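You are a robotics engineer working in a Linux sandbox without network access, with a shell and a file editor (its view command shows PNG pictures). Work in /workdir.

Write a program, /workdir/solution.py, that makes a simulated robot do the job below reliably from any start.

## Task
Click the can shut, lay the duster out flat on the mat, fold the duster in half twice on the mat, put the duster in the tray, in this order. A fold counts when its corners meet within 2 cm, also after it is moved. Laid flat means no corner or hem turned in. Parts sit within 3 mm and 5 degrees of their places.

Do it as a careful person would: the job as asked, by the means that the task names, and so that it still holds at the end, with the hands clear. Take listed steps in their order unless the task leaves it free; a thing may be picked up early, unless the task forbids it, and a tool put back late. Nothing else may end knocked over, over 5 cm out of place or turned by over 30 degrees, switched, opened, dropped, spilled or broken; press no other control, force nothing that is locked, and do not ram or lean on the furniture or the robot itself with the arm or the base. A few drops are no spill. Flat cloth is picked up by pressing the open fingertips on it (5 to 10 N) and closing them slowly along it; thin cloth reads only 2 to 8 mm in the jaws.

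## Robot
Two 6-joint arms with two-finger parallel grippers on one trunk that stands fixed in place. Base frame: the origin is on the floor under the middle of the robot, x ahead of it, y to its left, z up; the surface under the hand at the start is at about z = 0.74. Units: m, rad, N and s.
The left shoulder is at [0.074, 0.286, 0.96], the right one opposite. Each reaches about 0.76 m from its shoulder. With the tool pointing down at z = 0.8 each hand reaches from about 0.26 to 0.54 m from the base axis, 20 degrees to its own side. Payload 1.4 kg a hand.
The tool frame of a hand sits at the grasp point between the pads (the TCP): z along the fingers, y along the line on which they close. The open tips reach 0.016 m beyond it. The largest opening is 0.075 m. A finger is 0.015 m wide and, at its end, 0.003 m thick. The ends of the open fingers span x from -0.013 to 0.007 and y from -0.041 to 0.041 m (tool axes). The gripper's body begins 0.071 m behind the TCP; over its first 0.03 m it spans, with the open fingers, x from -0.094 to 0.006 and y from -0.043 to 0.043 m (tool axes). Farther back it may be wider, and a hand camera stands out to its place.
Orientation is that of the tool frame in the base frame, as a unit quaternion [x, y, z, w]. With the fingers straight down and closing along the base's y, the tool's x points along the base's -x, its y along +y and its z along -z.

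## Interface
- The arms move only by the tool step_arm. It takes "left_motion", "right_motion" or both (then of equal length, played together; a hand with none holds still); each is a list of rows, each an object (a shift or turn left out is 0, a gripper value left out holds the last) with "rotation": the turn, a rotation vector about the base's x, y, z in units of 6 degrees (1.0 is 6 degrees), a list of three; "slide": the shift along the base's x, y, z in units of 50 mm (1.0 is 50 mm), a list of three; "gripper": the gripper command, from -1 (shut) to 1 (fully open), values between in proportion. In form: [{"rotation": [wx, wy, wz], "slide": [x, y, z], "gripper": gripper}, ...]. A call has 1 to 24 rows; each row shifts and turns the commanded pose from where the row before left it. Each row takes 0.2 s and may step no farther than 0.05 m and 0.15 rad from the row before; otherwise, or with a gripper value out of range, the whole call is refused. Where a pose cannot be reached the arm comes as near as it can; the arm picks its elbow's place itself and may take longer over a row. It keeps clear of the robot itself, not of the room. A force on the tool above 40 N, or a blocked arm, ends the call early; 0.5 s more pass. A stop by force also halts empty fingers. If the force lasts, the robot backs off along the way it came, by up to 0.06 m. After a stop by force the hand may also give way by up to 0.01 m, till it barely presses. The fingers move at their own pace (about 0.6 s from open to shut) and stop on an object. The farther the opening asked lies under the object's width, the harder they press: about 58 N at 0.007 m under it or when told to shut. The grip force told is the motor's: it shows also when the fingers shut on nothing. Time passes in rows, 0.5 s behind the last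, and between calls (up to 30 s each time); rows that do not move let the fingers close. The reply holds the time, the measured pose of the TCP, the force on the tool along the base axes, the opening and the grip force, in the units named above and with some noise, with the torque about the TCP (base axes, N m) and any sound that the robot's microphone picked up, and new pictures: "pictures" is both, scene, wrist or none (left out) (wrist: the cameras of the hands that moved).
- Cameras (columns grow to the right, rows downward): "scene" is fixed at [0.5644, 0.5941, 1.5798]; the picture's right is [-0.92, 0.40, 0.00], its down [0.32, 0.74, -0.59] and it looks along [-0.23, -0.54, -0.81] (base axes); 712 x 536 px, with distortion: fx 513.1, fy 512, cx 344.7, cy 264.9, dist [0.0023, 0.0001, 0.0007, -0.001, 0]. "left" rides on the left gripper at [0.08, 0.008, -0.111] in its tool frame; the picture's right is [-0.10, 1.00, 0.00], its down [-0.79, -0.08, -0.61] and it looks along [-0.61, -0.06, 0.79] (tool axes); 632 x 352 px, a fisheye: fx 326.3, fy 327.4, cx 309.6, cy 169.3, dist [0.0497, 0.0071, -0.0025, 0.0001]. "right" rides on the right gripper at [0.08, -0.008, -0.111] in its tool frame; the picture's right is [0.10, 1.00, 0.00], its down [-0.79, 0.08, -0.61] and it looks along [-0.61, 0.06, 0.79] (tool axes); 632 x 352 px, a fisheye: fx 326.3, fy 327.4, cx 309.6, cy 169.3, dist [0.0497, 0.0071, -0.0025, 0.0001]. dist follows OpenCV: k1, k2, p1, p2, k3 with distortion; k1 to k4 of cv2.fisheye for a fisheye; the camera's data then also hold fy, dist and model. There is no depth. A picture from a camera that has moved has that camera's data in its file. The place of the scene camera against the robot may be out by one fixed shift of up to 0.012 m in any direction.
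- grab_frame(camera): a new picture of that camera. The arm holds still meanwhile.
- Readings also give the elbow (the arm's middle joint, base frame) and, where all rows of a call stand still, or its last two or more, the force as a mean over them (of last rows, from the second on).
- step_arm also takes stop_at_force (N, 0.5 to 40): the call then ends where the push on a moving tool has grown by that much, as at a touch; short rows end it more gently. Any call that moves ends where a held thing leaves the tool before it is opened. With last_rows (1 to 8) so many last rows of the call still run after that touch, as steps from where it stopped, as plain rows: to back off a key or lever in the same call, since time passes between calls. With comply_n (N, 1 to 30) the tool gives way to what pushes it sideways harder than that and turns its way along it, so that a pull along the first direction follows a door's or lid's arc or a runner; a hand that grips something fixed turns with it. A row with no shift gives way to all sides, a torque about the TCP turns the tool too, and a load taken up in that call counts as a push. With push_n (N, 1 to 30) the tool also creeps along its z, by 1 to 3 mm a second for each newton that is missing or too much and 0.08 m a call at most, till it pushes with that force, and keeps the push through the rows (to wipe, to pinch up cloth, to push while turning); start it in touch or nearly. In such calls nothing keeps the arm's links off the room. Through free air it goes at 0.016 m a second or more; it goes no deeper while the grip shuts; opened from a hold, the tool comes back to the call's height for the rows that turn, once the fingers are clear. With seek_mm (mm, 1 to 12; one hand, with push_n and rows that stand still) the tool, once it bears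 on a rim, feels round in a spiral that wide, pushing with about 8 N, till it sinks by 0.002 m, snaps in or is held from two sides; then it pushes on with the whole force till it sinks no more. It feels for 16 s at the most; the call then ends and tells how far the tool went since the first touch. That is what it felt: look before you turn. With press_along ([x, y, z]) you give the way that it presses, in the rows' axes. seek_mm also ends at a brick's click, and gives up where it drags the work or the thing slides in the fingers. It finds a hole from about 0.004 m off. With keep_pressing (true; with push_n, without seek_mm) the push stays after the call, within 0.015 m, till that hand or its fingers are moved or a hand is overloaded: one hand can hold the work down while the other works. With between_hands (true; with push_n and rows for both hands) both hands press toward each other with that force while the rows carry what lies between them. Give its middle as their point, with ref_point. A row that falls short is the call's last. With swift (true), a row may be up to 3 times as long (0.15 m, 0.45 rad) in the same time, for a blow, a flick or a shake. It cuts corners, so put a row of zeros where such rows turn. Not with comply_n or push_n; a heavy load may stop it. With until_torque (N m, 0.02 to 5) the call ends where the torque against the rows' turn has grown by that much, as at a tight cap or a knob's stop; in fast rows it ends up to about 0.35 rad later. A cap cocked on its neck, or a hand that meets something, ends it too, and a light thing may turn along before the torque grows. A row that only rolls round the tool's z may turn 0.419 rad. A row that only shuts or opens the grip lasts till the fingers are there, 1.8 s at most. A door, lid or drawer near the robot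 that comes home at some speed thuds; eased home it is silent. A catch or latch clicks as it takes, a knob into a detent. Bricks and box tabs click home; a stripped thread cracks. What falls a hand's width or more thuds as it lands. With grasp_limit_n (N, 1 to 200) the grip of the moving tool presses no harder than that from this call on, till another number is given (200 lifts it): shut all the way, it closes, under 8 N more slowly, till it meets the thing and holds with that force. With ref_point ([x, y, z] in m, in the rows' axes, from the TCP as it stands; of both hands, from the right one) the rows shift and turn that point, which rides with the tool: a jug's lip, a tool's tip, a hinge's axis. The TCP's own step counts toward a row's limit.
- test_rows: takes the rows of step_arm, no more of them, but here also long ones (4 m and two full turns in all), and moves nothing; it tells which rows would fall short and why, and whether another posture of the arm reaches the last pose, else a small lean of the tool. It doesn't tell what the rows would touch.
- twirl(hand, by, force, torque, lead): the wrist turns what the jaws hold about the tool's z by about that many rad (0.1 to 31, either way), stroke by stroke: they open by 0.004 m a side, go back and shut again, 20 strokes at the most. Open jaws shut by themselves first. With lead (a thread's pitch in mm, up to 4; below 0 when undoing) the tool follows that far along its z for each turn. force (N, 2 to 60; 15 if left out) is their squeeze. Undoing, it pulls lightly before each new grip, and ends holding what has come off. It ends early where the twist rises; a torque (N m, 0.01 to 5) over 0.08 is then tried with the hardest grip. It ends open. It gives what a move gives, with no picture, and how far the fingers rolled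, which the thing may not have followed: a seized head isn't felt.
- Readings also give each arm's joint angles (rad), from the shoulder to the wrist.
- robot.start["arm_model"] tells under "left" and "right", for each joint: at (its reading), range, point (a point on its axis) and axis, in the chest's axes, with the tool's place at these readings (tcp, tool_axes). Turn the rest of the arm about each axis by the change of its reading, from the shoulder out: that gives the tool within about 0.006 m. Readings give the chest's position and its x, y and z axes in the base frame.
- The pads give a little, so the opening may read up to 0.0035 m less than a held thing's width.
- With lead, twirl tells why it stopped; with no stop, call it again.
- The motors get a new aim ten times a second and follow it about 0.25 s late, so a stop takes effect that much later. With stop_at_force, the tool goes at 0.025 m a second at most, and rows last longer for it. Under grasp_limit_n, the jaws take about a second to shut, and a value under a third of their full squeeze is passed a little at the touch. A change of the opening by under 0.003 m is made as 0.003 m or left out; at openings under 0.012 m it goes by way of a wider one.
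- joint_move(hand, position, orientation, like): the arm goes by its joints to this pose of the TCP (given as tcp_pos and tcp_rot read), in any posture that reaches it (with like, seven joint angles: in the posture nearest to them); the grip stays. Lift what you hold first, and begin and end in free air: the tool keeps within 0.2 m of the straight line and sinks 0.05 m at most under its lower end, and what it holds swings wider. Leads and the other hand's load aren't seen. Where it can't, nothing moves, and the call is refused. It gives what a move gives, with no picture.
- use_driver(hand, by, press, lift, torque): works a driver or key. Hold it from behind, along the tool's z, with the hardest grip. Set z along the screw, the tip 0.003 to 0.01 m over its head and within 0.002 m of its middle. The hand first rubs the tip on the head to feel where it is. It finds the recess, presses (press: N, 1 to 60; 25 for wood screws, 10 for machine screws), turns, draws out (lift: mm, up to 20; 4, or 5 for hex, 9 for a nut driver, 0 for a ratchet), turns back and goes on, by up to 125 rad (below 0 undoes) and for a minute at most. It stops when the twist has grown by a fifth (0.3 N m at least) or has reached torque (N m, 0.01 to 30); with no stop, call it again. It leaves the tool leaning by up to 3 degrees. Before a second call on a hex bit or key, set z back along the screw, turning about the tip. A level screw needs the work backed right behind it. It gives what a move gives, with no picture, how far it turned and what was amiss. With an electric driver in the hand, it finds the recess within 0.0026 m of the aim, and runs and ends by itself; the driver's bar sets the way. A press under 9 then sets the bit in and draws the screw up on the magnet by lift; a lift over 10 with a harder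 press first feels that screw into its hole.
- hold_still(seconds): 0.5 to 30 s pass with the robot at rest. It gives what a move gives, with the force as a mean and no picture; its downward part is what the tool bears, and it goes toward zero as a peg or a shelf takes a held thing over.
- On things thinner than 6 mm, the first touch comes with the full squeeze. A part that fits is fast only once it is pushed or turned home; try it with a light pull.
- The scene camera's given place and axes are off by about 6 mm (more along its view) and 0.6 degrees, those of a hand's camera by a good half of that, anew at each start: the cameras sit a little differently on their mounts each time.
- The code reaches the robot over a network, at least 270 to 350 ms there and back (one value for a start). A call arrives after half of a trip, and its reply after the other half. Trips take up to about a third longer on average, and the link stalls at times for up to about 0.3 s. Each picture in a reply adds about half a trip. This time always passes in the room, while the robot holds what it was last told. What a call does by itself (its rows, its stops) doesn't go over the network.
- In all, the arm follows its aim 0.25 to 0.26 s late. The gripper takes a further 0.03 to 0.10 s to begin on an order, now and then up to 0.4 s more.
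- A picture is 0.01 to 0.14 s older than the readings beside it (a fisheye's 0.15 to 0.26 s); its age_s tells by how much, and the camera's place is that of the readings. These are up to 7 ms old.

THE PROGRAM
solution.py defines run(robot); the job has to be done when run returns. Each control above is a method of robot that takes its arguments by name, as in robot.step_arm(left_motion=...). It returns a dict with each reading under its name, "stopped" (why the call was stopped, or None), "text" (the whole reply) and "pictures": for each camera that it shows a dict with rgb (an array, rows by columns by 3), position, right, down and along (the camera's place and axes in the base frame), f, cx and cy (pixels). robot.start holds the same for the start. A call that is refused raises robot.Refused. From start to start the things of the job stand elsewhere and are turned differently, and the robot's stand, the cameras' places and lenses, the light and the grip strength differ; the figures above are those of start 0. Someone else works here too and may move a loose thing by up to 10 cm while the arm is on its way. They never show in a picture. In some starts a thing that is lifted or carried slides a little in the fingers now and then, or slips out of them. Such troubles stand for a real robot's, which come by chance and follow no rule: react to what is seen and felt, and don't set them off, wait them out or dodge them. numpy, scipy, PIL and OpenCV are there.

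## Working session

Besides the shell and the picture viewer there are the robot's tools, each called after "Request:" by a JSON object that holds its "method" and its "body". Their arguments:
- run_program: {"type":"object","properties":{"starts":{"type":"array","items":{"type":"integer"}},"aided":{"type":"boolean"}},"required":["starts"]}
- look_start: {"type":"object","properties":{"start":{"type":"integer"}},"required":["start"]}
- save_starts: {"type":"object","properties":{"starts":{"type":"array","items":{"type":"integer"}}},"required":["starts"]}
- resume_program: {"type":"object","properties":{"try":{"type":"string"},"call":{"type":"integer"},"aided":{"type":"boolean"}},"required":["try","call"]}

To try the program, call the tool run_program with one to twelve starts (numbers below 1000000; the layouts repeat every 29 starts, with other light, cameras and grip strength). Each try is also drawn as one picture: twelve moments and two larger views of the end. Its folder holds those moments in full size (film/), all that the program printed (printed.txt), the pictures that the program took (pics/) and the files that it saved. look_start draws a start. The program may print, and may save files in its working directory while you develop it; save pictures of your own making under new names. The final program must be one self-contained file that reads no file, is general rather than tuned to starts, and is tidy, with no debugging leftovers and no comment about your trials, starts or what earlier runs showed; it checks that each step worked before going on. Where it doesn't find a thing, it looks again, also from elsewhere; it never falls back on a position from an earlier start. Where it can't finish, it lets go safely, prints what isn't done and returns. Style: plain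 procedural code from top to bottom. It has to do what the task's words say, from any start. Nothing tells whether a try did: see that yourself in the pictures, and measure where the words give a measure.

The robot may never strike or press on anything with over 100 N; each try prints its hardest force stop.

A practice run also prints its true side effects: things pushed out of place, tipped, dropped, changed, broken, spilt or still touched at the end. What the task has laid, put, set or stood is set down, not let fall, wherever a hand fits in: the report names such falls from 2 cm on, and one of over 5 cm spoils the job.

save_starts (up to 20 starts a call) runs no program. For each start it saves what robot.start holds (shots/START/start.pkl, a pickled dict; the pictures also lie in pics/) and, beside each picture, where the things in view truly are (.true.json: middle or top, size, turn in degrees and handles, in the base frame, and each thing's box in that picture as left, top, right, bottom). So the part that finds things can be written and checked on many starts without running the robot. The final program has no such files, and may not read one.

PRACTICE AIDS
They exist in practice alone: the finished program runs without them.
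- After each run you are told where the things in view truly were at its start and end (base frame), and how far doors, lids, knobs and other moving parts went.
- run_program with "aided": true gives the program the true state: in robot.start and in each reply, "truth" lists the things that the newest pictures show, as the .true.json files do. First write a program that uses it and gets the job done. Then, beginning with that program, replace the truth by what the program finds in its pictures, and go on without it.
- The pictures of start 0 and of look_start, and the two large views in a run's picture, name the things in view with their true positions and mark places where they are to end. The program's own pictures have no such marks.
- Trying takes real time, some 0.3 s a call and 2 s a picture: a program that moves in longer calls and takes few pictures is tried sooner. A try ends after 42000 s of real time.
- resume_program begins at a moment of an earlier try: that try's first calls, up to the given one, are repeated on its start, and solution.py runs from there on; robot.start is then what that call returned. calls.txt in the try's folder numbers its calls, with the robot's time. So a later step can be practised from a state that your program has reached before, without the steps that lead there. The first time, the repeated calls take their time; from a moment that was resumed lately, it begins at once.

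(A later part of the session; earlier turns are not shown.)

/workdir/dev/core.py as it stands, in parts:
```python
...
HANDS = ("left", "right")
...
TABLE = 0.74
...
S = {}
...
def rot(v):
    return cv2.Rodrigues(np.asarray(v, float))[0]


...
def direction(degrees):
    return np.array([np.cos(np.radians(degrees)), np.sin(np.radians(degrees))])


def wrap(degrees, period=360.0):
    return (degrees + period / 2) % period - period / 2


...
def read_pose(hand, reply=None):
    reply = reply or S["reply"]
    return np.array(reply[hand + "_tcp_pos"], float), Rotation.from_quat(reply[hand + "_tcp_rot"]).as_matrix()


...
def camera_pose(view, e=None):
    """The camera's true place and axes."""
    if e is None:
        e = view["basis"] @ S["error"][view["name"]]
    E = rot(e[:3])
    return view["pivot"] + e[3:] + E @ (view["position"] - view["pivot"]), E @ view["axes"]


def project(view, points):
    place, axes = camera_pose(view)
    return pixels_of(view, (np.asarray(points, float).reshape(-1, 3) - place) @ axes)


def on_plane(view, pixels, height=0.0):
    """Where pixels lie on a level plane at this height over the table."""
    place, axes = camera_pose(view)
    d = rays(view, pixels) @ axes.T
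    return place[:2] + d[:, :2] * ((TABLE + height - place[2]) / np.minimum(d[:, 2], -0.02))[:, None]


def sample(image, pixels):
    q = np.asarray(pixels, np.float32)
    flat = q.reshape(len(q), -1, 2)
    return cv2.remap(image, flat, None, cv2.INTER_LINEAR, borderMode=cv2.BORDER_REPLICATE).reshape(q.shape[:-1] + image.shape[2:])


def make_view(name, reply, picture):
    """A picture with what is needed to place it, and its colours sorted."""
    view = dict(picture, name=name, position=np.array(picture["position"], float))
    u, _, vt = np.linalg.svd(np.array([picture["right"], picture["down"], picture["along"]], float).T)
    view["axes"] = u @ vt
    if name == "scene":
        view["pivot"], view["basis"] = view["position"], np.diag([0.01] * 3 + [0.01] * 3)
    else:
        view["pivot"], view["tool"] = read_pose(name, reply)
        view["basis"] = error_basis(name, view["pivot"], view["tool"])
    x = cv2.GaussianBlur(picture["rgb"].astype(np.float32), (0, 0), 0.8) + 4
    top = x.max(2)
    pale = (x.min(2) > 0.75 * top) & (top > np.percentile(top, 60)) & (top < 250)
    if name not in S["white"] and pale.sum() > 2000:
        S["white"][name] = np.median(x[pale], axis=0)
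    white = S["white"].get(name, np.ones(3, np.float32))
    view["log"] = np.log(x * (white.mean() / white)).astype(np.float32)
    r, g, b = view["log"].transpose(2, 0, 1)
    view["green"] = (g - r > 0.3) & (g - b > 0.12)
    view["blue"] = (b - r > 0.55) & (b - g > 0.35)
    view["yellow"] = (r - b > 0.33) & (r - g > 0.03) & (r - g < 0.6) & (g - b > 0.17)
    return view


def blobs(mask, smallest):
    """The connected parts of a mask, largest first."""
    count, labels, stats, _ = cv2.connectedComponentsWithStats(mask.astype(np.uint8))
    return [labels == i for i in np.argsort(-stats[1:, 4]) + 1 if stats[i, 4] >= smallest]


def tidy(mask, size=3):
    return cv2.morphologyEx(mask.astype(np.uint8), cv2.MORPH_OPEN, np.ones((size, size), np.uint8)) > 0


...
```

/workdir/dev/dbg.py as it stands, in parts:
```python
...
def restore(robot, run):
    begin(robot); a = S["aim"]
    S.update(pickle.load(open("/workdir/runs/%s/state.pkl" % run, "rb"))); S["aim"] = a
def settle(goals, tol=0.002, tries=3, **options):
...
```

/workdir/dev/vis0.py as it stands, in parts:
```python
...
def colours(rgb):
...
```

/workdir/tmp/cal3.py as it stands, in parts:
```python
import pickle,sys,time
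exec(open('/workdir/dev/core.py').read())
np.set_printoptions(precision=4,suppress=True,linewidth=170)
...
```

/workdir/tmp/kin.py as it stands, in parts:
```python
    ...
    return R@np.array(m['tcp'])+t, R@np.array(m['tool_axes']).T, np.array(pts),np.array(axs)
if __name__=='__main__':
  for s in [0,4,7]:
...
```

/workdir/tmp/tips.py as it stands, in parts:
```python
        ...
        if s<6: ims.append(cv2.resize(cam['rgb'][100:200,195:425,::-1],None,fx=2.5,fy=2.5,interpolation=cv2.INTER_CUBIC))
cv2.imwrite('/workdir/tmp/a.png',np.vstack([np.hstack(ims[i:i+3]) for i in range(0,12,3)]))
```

```bash
cd /workdir/dev; cat > laid.py <<'E'
# top-down crops of scene pictures taken with the arms parked
import sys,glob,cv2,numpy as np,json,pickle,os
sys.path.insert(0,'/workdir/dev')
import core
from core import *
def load(f,st):
    j=json.load(open(f[:-4]+'.json')); j['rgb']=cv2.imread(f)[:,:,::-1].copy(); return j
def top(run,f,size=330,half=0.3):
    st=pickle.load(open(run+'/state.pkl','rb')); S.clear(); S.update(st)
    v=make_view('scene',None,load(f,st)); mx,my=S['mat'][:2]
    g=np.linspace(half,-half,size); X,Y=np.meshgrid(mx+g,my+g,indexing='ij')
    px=project(v,np.c_[X.ravel(),Y.ravel(),np.full(X.size,0.742)]).reshape(size,size,2)
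    im=sample(v['rgb'],px)[:,:,::-1].copy()
    cv2.putText(im,run.split('/')[-1]+' '+os.path.basename(f)[:3],(4,14),0,.45,(0,0,255),1); return im
if __name__=='__main__':
    rows=[]
    for run in sorted(glob.glob('/workdir/runs/%s*'%sys.argv[1])):
        fs=sorted(glob.glob(run+'/pics/*scene.png'))[2:]
        ims=[top(run,f) for f in fs]
        ims=[i for i in ims if (i.max(2)<75).mean()<float(sys.argv[3]) and ((i[...,2]>i[...,0]*1.6)[60:-60,60:-60]).mean()>0.1][-int(sys.argv[2]):]
        while len(ims)<int(sys.argv[2]): ims.append(np.zeros((330,330,3),np.uint8))
        rows.append(np.hstack(ims))
    cv2.imwrite('/workdir/tmp/a.png',np.vstack(rows))
E
cat ../runs/018_start1/pics/$(ls ../runs/018_start1/pics | grep scene.json | tail -1); python3 laid.py 018 6 0.3
```

```text
{"position": [0.6548, 0.53, 1.6681], "right": [-0.822, 0.5696, 0.0], "down": [0.496, 0.7158, -0.4916], "along": [-0.28, -0.404, -0.8708], "f": 500.3, "cx": 344.7, "cy": 264.9, "fy": 499.3, "dist": [0.0023, 0.0001, 0.0007, -0.001, 0], "model": "radial", "age_s": 0.104}
```

View /workdir/tmp/a.png

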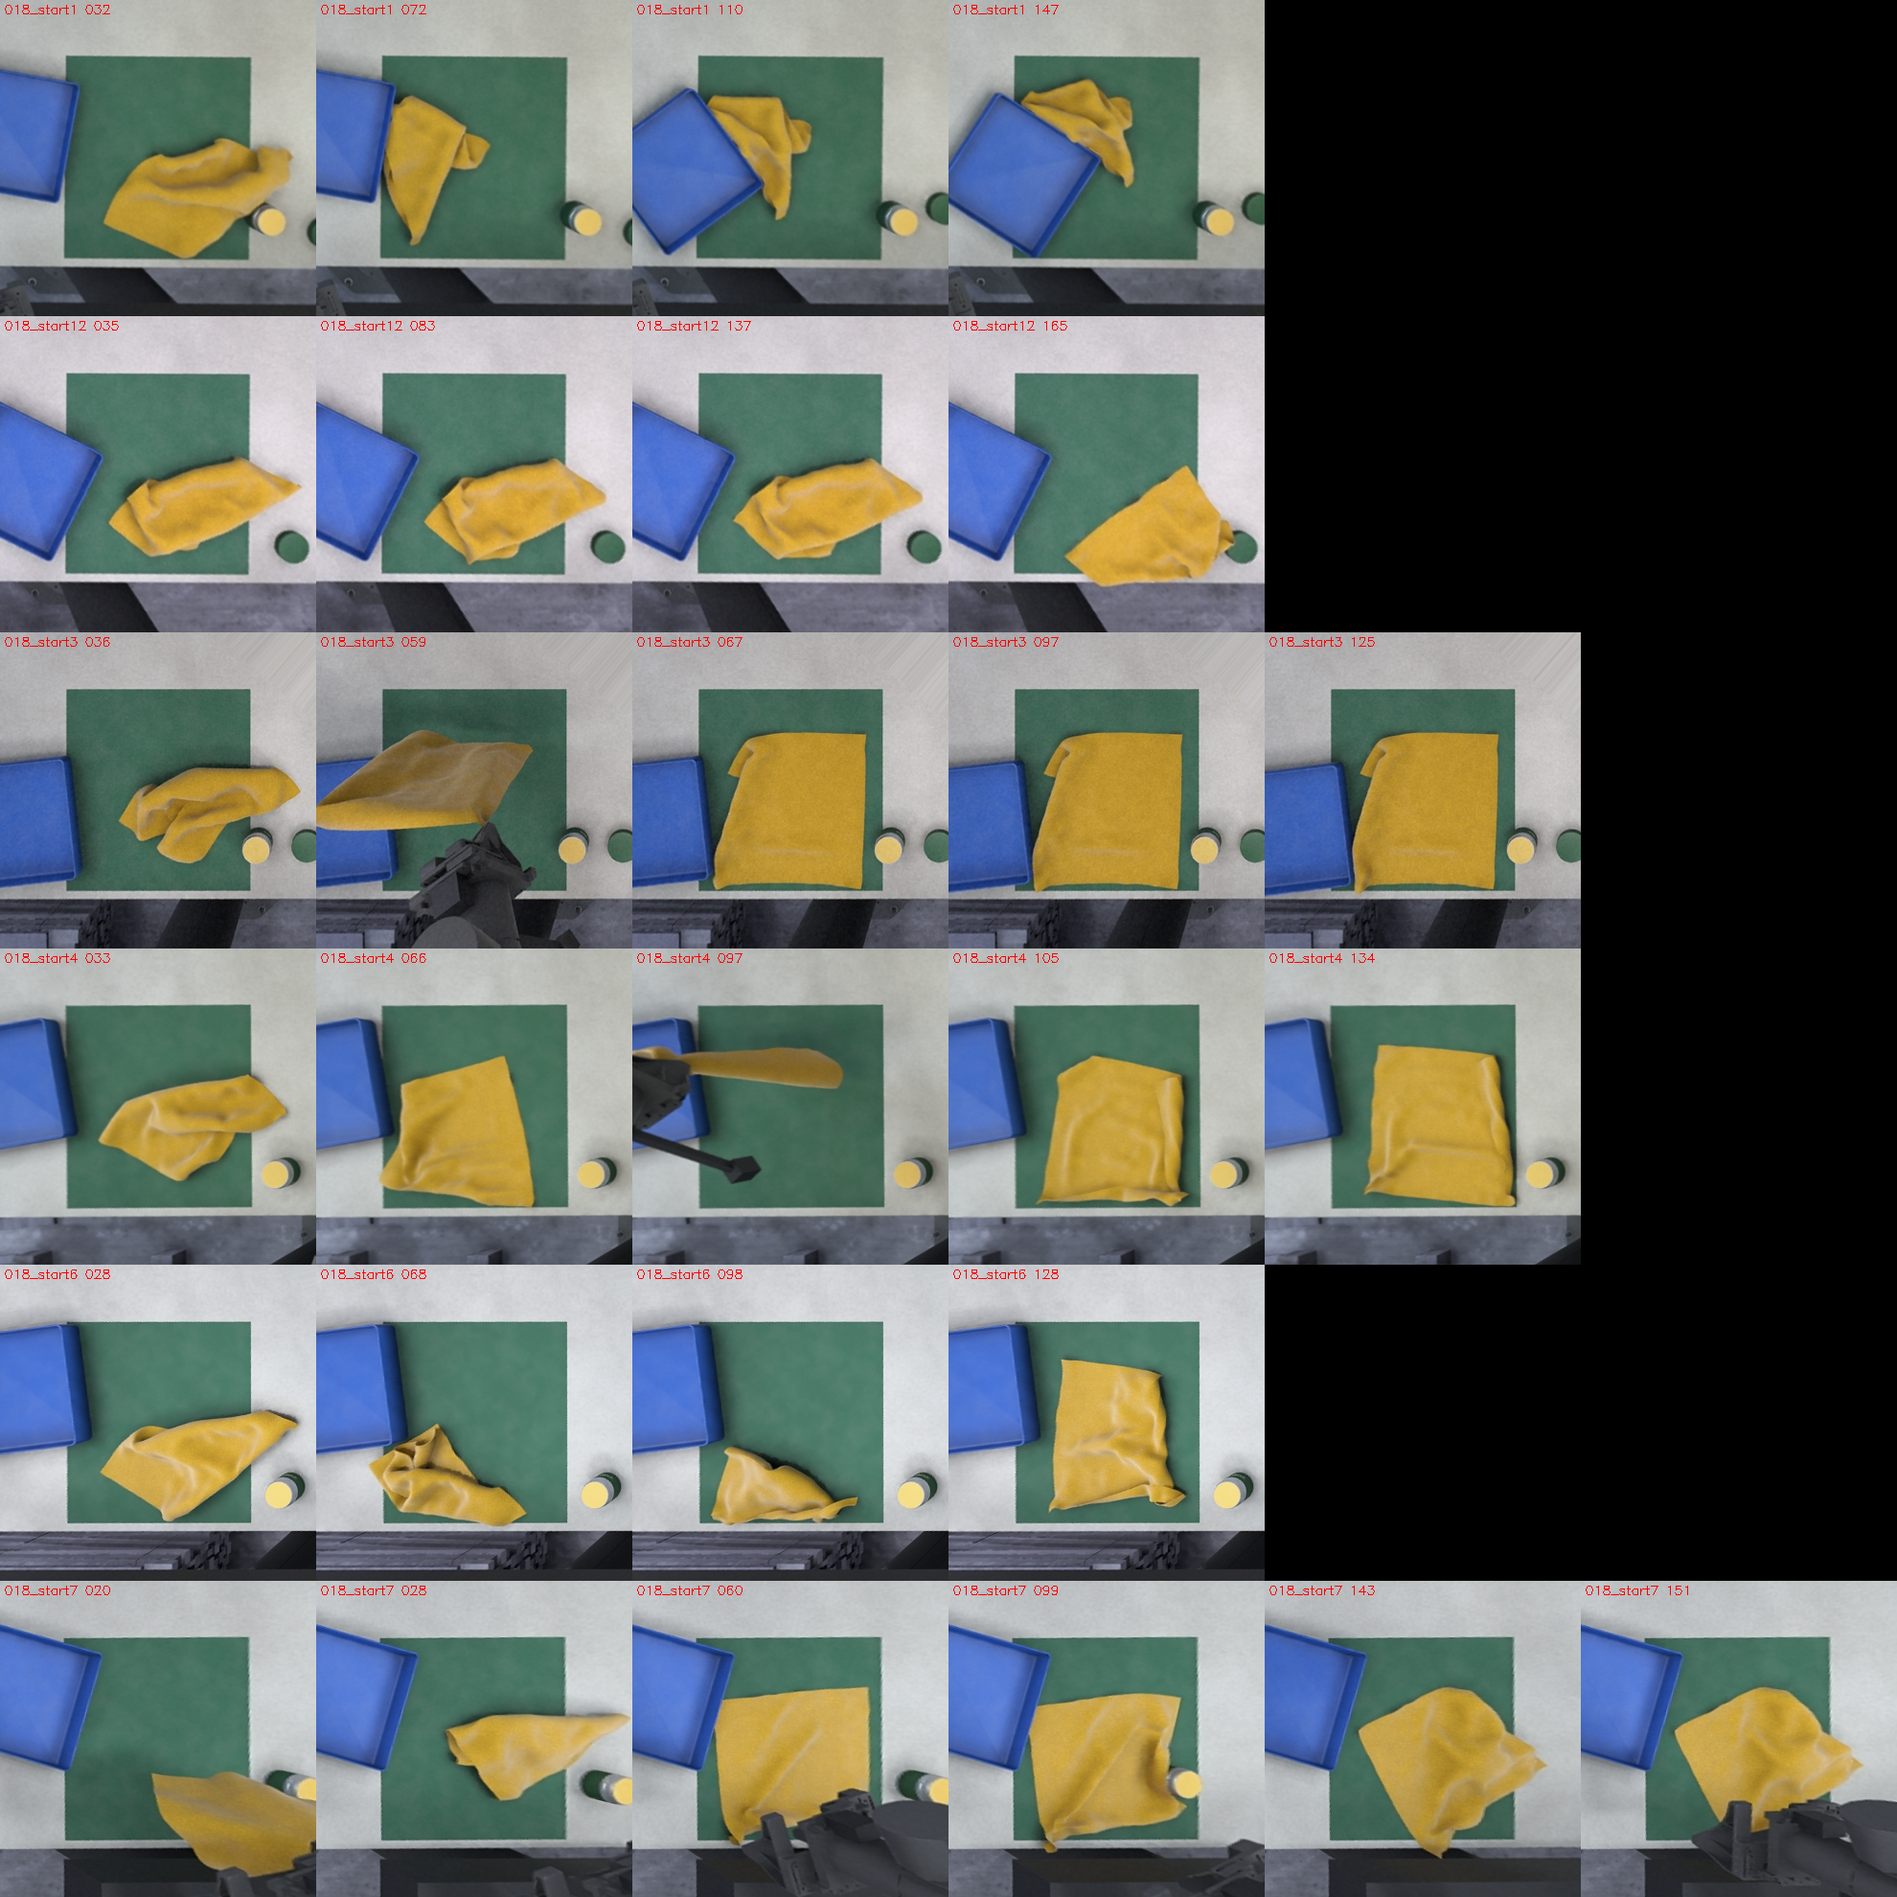

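```bash
cd /workdir/dev; python3 - <<'E'
s=open('core.py').read()
s=s.replace('''    r, g, b = view["log"].transpose(2, 0, 1)
    view["green"] = (g - r > 0.3) & (g - b > 0.12)
    view["blue"] = (b - r > 0.55) & (b - g > 0.35)
    view["yellow"] = (r - b > 0.33) & (r - g > 0.03) & (r - g < 0.6) & (g - b > 0.17)
    return view
''','''    return view


def colour(log, name):
    r, g, b = log.transpose(2, 0, 1)
    if name == "green":
        return (g - r > 0.3) & (g - b > 0.08)
    if name == "blue":
        return (b - r > 0.55) & (b - g > 0.35)
    return (r - b > 0.33) & (r - g > 0.03) & (r - g < 0.6) & (g - b > 0.17)


def overhead(view, centre, half, height, cell):
    """The picture spread on a level plane: the places of the cells, their colours and which of them it covers."""
    steps = np.arange(-half, half, cell)
    grid = np.stack(np.meshgrid(steps, steps, indexing="ij"), -1) + centre[:2]
    pixels = project(view, np.c_[grid.reshape(-1, 2), np.full(len(steps) ** 2, TABLE + height)]).reshape(grid.shape)
    return grid, sample(view["log"], pixels), np.all((pixels > 1) & (pixels < np.array(view["log"].shape[1::-1]) - 2), axis=-1)
''')
s=s.replace('view["green"]','colour(view["log"], "green")').replace('"""A picture with what is needed to place it, and its colours sorted."""','"""A picture with what is needed to place it, in white-balanced log colours."""')
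open('core.py','w').write(s)
E
cat > things.py <<'E'


# ---------------------------------------------------------------- finding things

CAN = {"colour": "yellow", "radius": 0.0255, "height": 0.038}
LID = {"colour": "green", "radius": 0.0285, "height": 0.012}
TRAY_SIDE, TRAY_HEIGHT = 0.225, 0.03


def ring_mean(image, inner, outer):
    steps = np.arange(-int(outer), int(outer) + 1)
    far = np.hypot(*np.meshgrid(steps, steps))
    kernel = ((far >= inner) & (far <= outer)).astype(np.float32)
    return cv2.filter2D(image.astype(np.float32), -1, kernel / kernel.sum())


def find_disc(view, disc, centre, reach, height=None):
    """The middle of a round top within reach of a point, and how much of its rim shows (0 to 1)."""
    cell = 0.002 if reach > 0.2 else 0.001 if reach > 0.03 else 0.0005
    grid, log, seen = overhead(view, centre, reach + disc["radius"] + 0.01, disc["height"] if height is None else height, cell)
    log = cv2.GaussianBlur(log, (0, 0), 0.8)
    gx, gy = (cv2.Sobel(log, -1, *order) / (8000 * cell) for order in ((0, 1), (1, 0)))
    radius, score = disc["radius"] / cell, np.zeros(seen.shape, np.float32)
    for angle in range(0, 180, 6):
        c, s = direction(angle)
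        edge = np.linalg.norm(c * gx + s * gy, axis=2) - np.linalg.norm(c * gy - s * gx, axis=2)
        edge = (np.clip(edge, 0, None) / (np.abs(edge) + 0.04) * seen).astype(np.float32)
        for way in (-radius, radius):
            score += cv2.warpAffine(edge, np.float32([[1, 0, way * s], [0, 1, way * c]]), edge.shape) / 60
    paint = colour(log, disc["colour"]) & seen
    score *= (ring_mean(paint, 0, 0.85 * radius) > 0.45) & (np.linalg.norm(grid - centre[:2], axis=2) < reach)
    if disc is CAN:
        score *= 1 - ring_mean(paint, 1.15 * radius, 1.35 * radius)
    best = np.unravel_index(score.argmax(), score.shape)
    near = np.clip(score - 0.85 * score[best], 0, None) * (np.linalg.norm(grid - grid[best], axis=2) < 0.005) + 1e-12
    return np.tensordot(near, grid, 2) / near.sum(), float(score[best])


def find_tray(view):
    """The tray's middle and turn, or None if the view does not show all of it."""
    cell, centre = 0.002, S["mat"][:2] + [0, 0.25]
    grid, foot, _ = overhead(view, centre, 0.36, 0.002, cell)
    _, rim, seen = overhead(view, centre, 0.36, TRAY_HEIGHT, cell)
    for part in blobs(tidy(colour(foot, "blue") & colour(rim, "blue") & seen), 0.01 / cell ** 2):
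        middle, size, turn = cv2.minAreaRect(grid[part].astype(np.float32))
        if np.abs(np.array(size) - TRAY_SIDE).max() < 0.022:
            return np.array(middle), wrap(turn, 90)
    return None
E
cat > off.py <<'E'
# offline access to the pictures of a run
import sys,glob,cv2,numpy as np,json,pickle,os
exec(open('/workdir/dev/core.py').read()); exec(open('/workdir/dev/things.py').read())
np.set_printoptions(precision=3, suppress=True, linewidth=170)
_s=pickle.load(open('/workdir/shots/0/start.pkl','rb')); MOUNT={}
for h in HANDS:
    p,R=read_pose(h,_s); c=_s['pictures'][h]; MOUNT[h]=R.T@(np.array(c['position'])-p), R.T@np.array([c['right'],c['down'],c['along']]).T
def state(run):
    S.clear(); S.update(pickle.load(open(run+'/state.pkl','rb')))
def view_of(f):
    j=json.load(open(f[:-4]+'.json')); j['rgb']=cv2.imread(f)[:,:,::-1].copy(); name=f[:-4].split('_')[-1]; rep=None
    if name!='scene':
        R=np.array([j['right'],j['down'],j['along']]).T@MOUNT[name][1].T; R=Rotation.from_matrix(R)
        rep={name+'_tcp_pos':np.array(j['position'])-R.apply(MOUNT[name][0]),name+'_tcp_rot':R.as_quat()}
    return make_view(name,rep,j)
def true_of(n):
    T={}
    for f in glob.glob(f'/workdir/shots/{n%29}/pics/*.true.json'):
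        for t in json.load(open(f))['things']: T[t['name']+('_top' if 'top' in t and t['name']=='tray' else '')]=t
    return T
def mine(T,p): return S['mat'][:2]+rot([0,0,S['mat'][2]])[:2,:2]@(np.array(p[:2])-T['mat']['top'][:2])
E
cat > t1.py <<'E'
exec(open('/workdir/dev/off.py').read())
import time
for run in sorted(glob.glob('/workdir/runs/015*')+glob.glob('/workdir/runs/017*')):
    state(run); n=int(run.split('start')[-1]); T=true_of(n)
    v=view_of(sorted(glob.glob(run+'/pics/*scene.png'))[1]); c=S['mat'][:2]+[0,-0.2]; t=time.time()
    a,sa=find_disc(v,CAN,c,0.4); b,sb=find_disc(v,LID,c,0.4); tr=find_tray(v)
    print(n,'can',(a-mine(T,T['wax can']['centre']))*1000,'%.2f'%sa,'lid',(b-mine(T,T['wax can lid']['centre']))*1000,'%.2f'%sb,'tray',tr and ((tr[0]-mine(T,T['tray']['centre']))*1000,round(wrap(tr[1]-T['tray']['yaw'],90),1)),'%.1fs'%(time.time()-t))
E
python3 t1.py
```

```text
0 can [0.878 0.5  ] 0.54 lid [0.409 2.086] 0.70 tray (array([ 0.423, -0.961]), 1.0) 0.8s
1 can [-0.396 -1.168] 0.56 lid [2.578 4.99 ] 0.71 tray (array([-0.613,  1.348]), -0.2) 0.7s
2 can [2.246 1.344] 0.57 lid [2.789 2.786] 0.73 tray (array([-0.558, -2.216]), 0.4) 0.7s
3 can [3.03  0.982] 0.71 lid [0.213 1.701] 0.71 tray (array([-0.081, -0.646]), 0.4) 0.7s
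4 can [-0.056 -2.278] 0.58 lid [-0.085 -0.065] 0.71 tray (array([-0.355,  1.866]), 0.3) 0.7s
5 can [-0.656  1.279] 0.67 lid [0.874 1.126] 0.74 tray (array([-0.542, -0.383]), -0.4) 0.7s
6 can [0.397 0.931] 0.56 lid [0.821 2.064] 0.75 tray (array([ 0.155, -1.087]), 0.1) 0.7s
7 can [-0.459 -2.026] 0.47 lid [0.333 0.425] 0.67 tray (array([-0.165,  0.563]), 0.1) 0.7s
10 can [ 0.454 -1.098] 0.55 lid [ 0.34  -0.412] 0.70 tray (array([-0.239, -0.406]), 0.1) 0.7s
11 can [0.03 0.56] 0.52 lid [0.2   1.716] 0.72 tray (array([ 0.194, -1.277]), 0.3) 0.6s
12 can [-0.614  2.415] 0.46 lid [4.275 6.522] 0.71 tray (array([ 0.1  , -1.836]), -0.6) 0.7s
13 can [ 0.235 -0.707] 0.52 lid [ 0.387 -0.822] 0.69 tray (array([-0.487,  0.847]), -0.7) 0.7s
14 can [1.426 0.847] 0.58 lid [0.725 2.98 ] 0.70 tray (array([ 0.506, -2.834]), 1.0) 0.6s
15 can [-1.272 -1.18 ] 0.62 lid [0.933 0.163] 0.69 tray (array([-0.577,  0.109]), 0.2) 0.7s
8 can [ 0.057 -0.297] 0.47 lid [0.917 4.112] 0.68 tray (array([-0.184, -2.82 ]), -0.0) 0.7s
9 can [0.391 1.282] 0.59 lid [-0.148  0.534] 0.75 tray (array([0.174, 0.102]), 0.5) 0.7s
```

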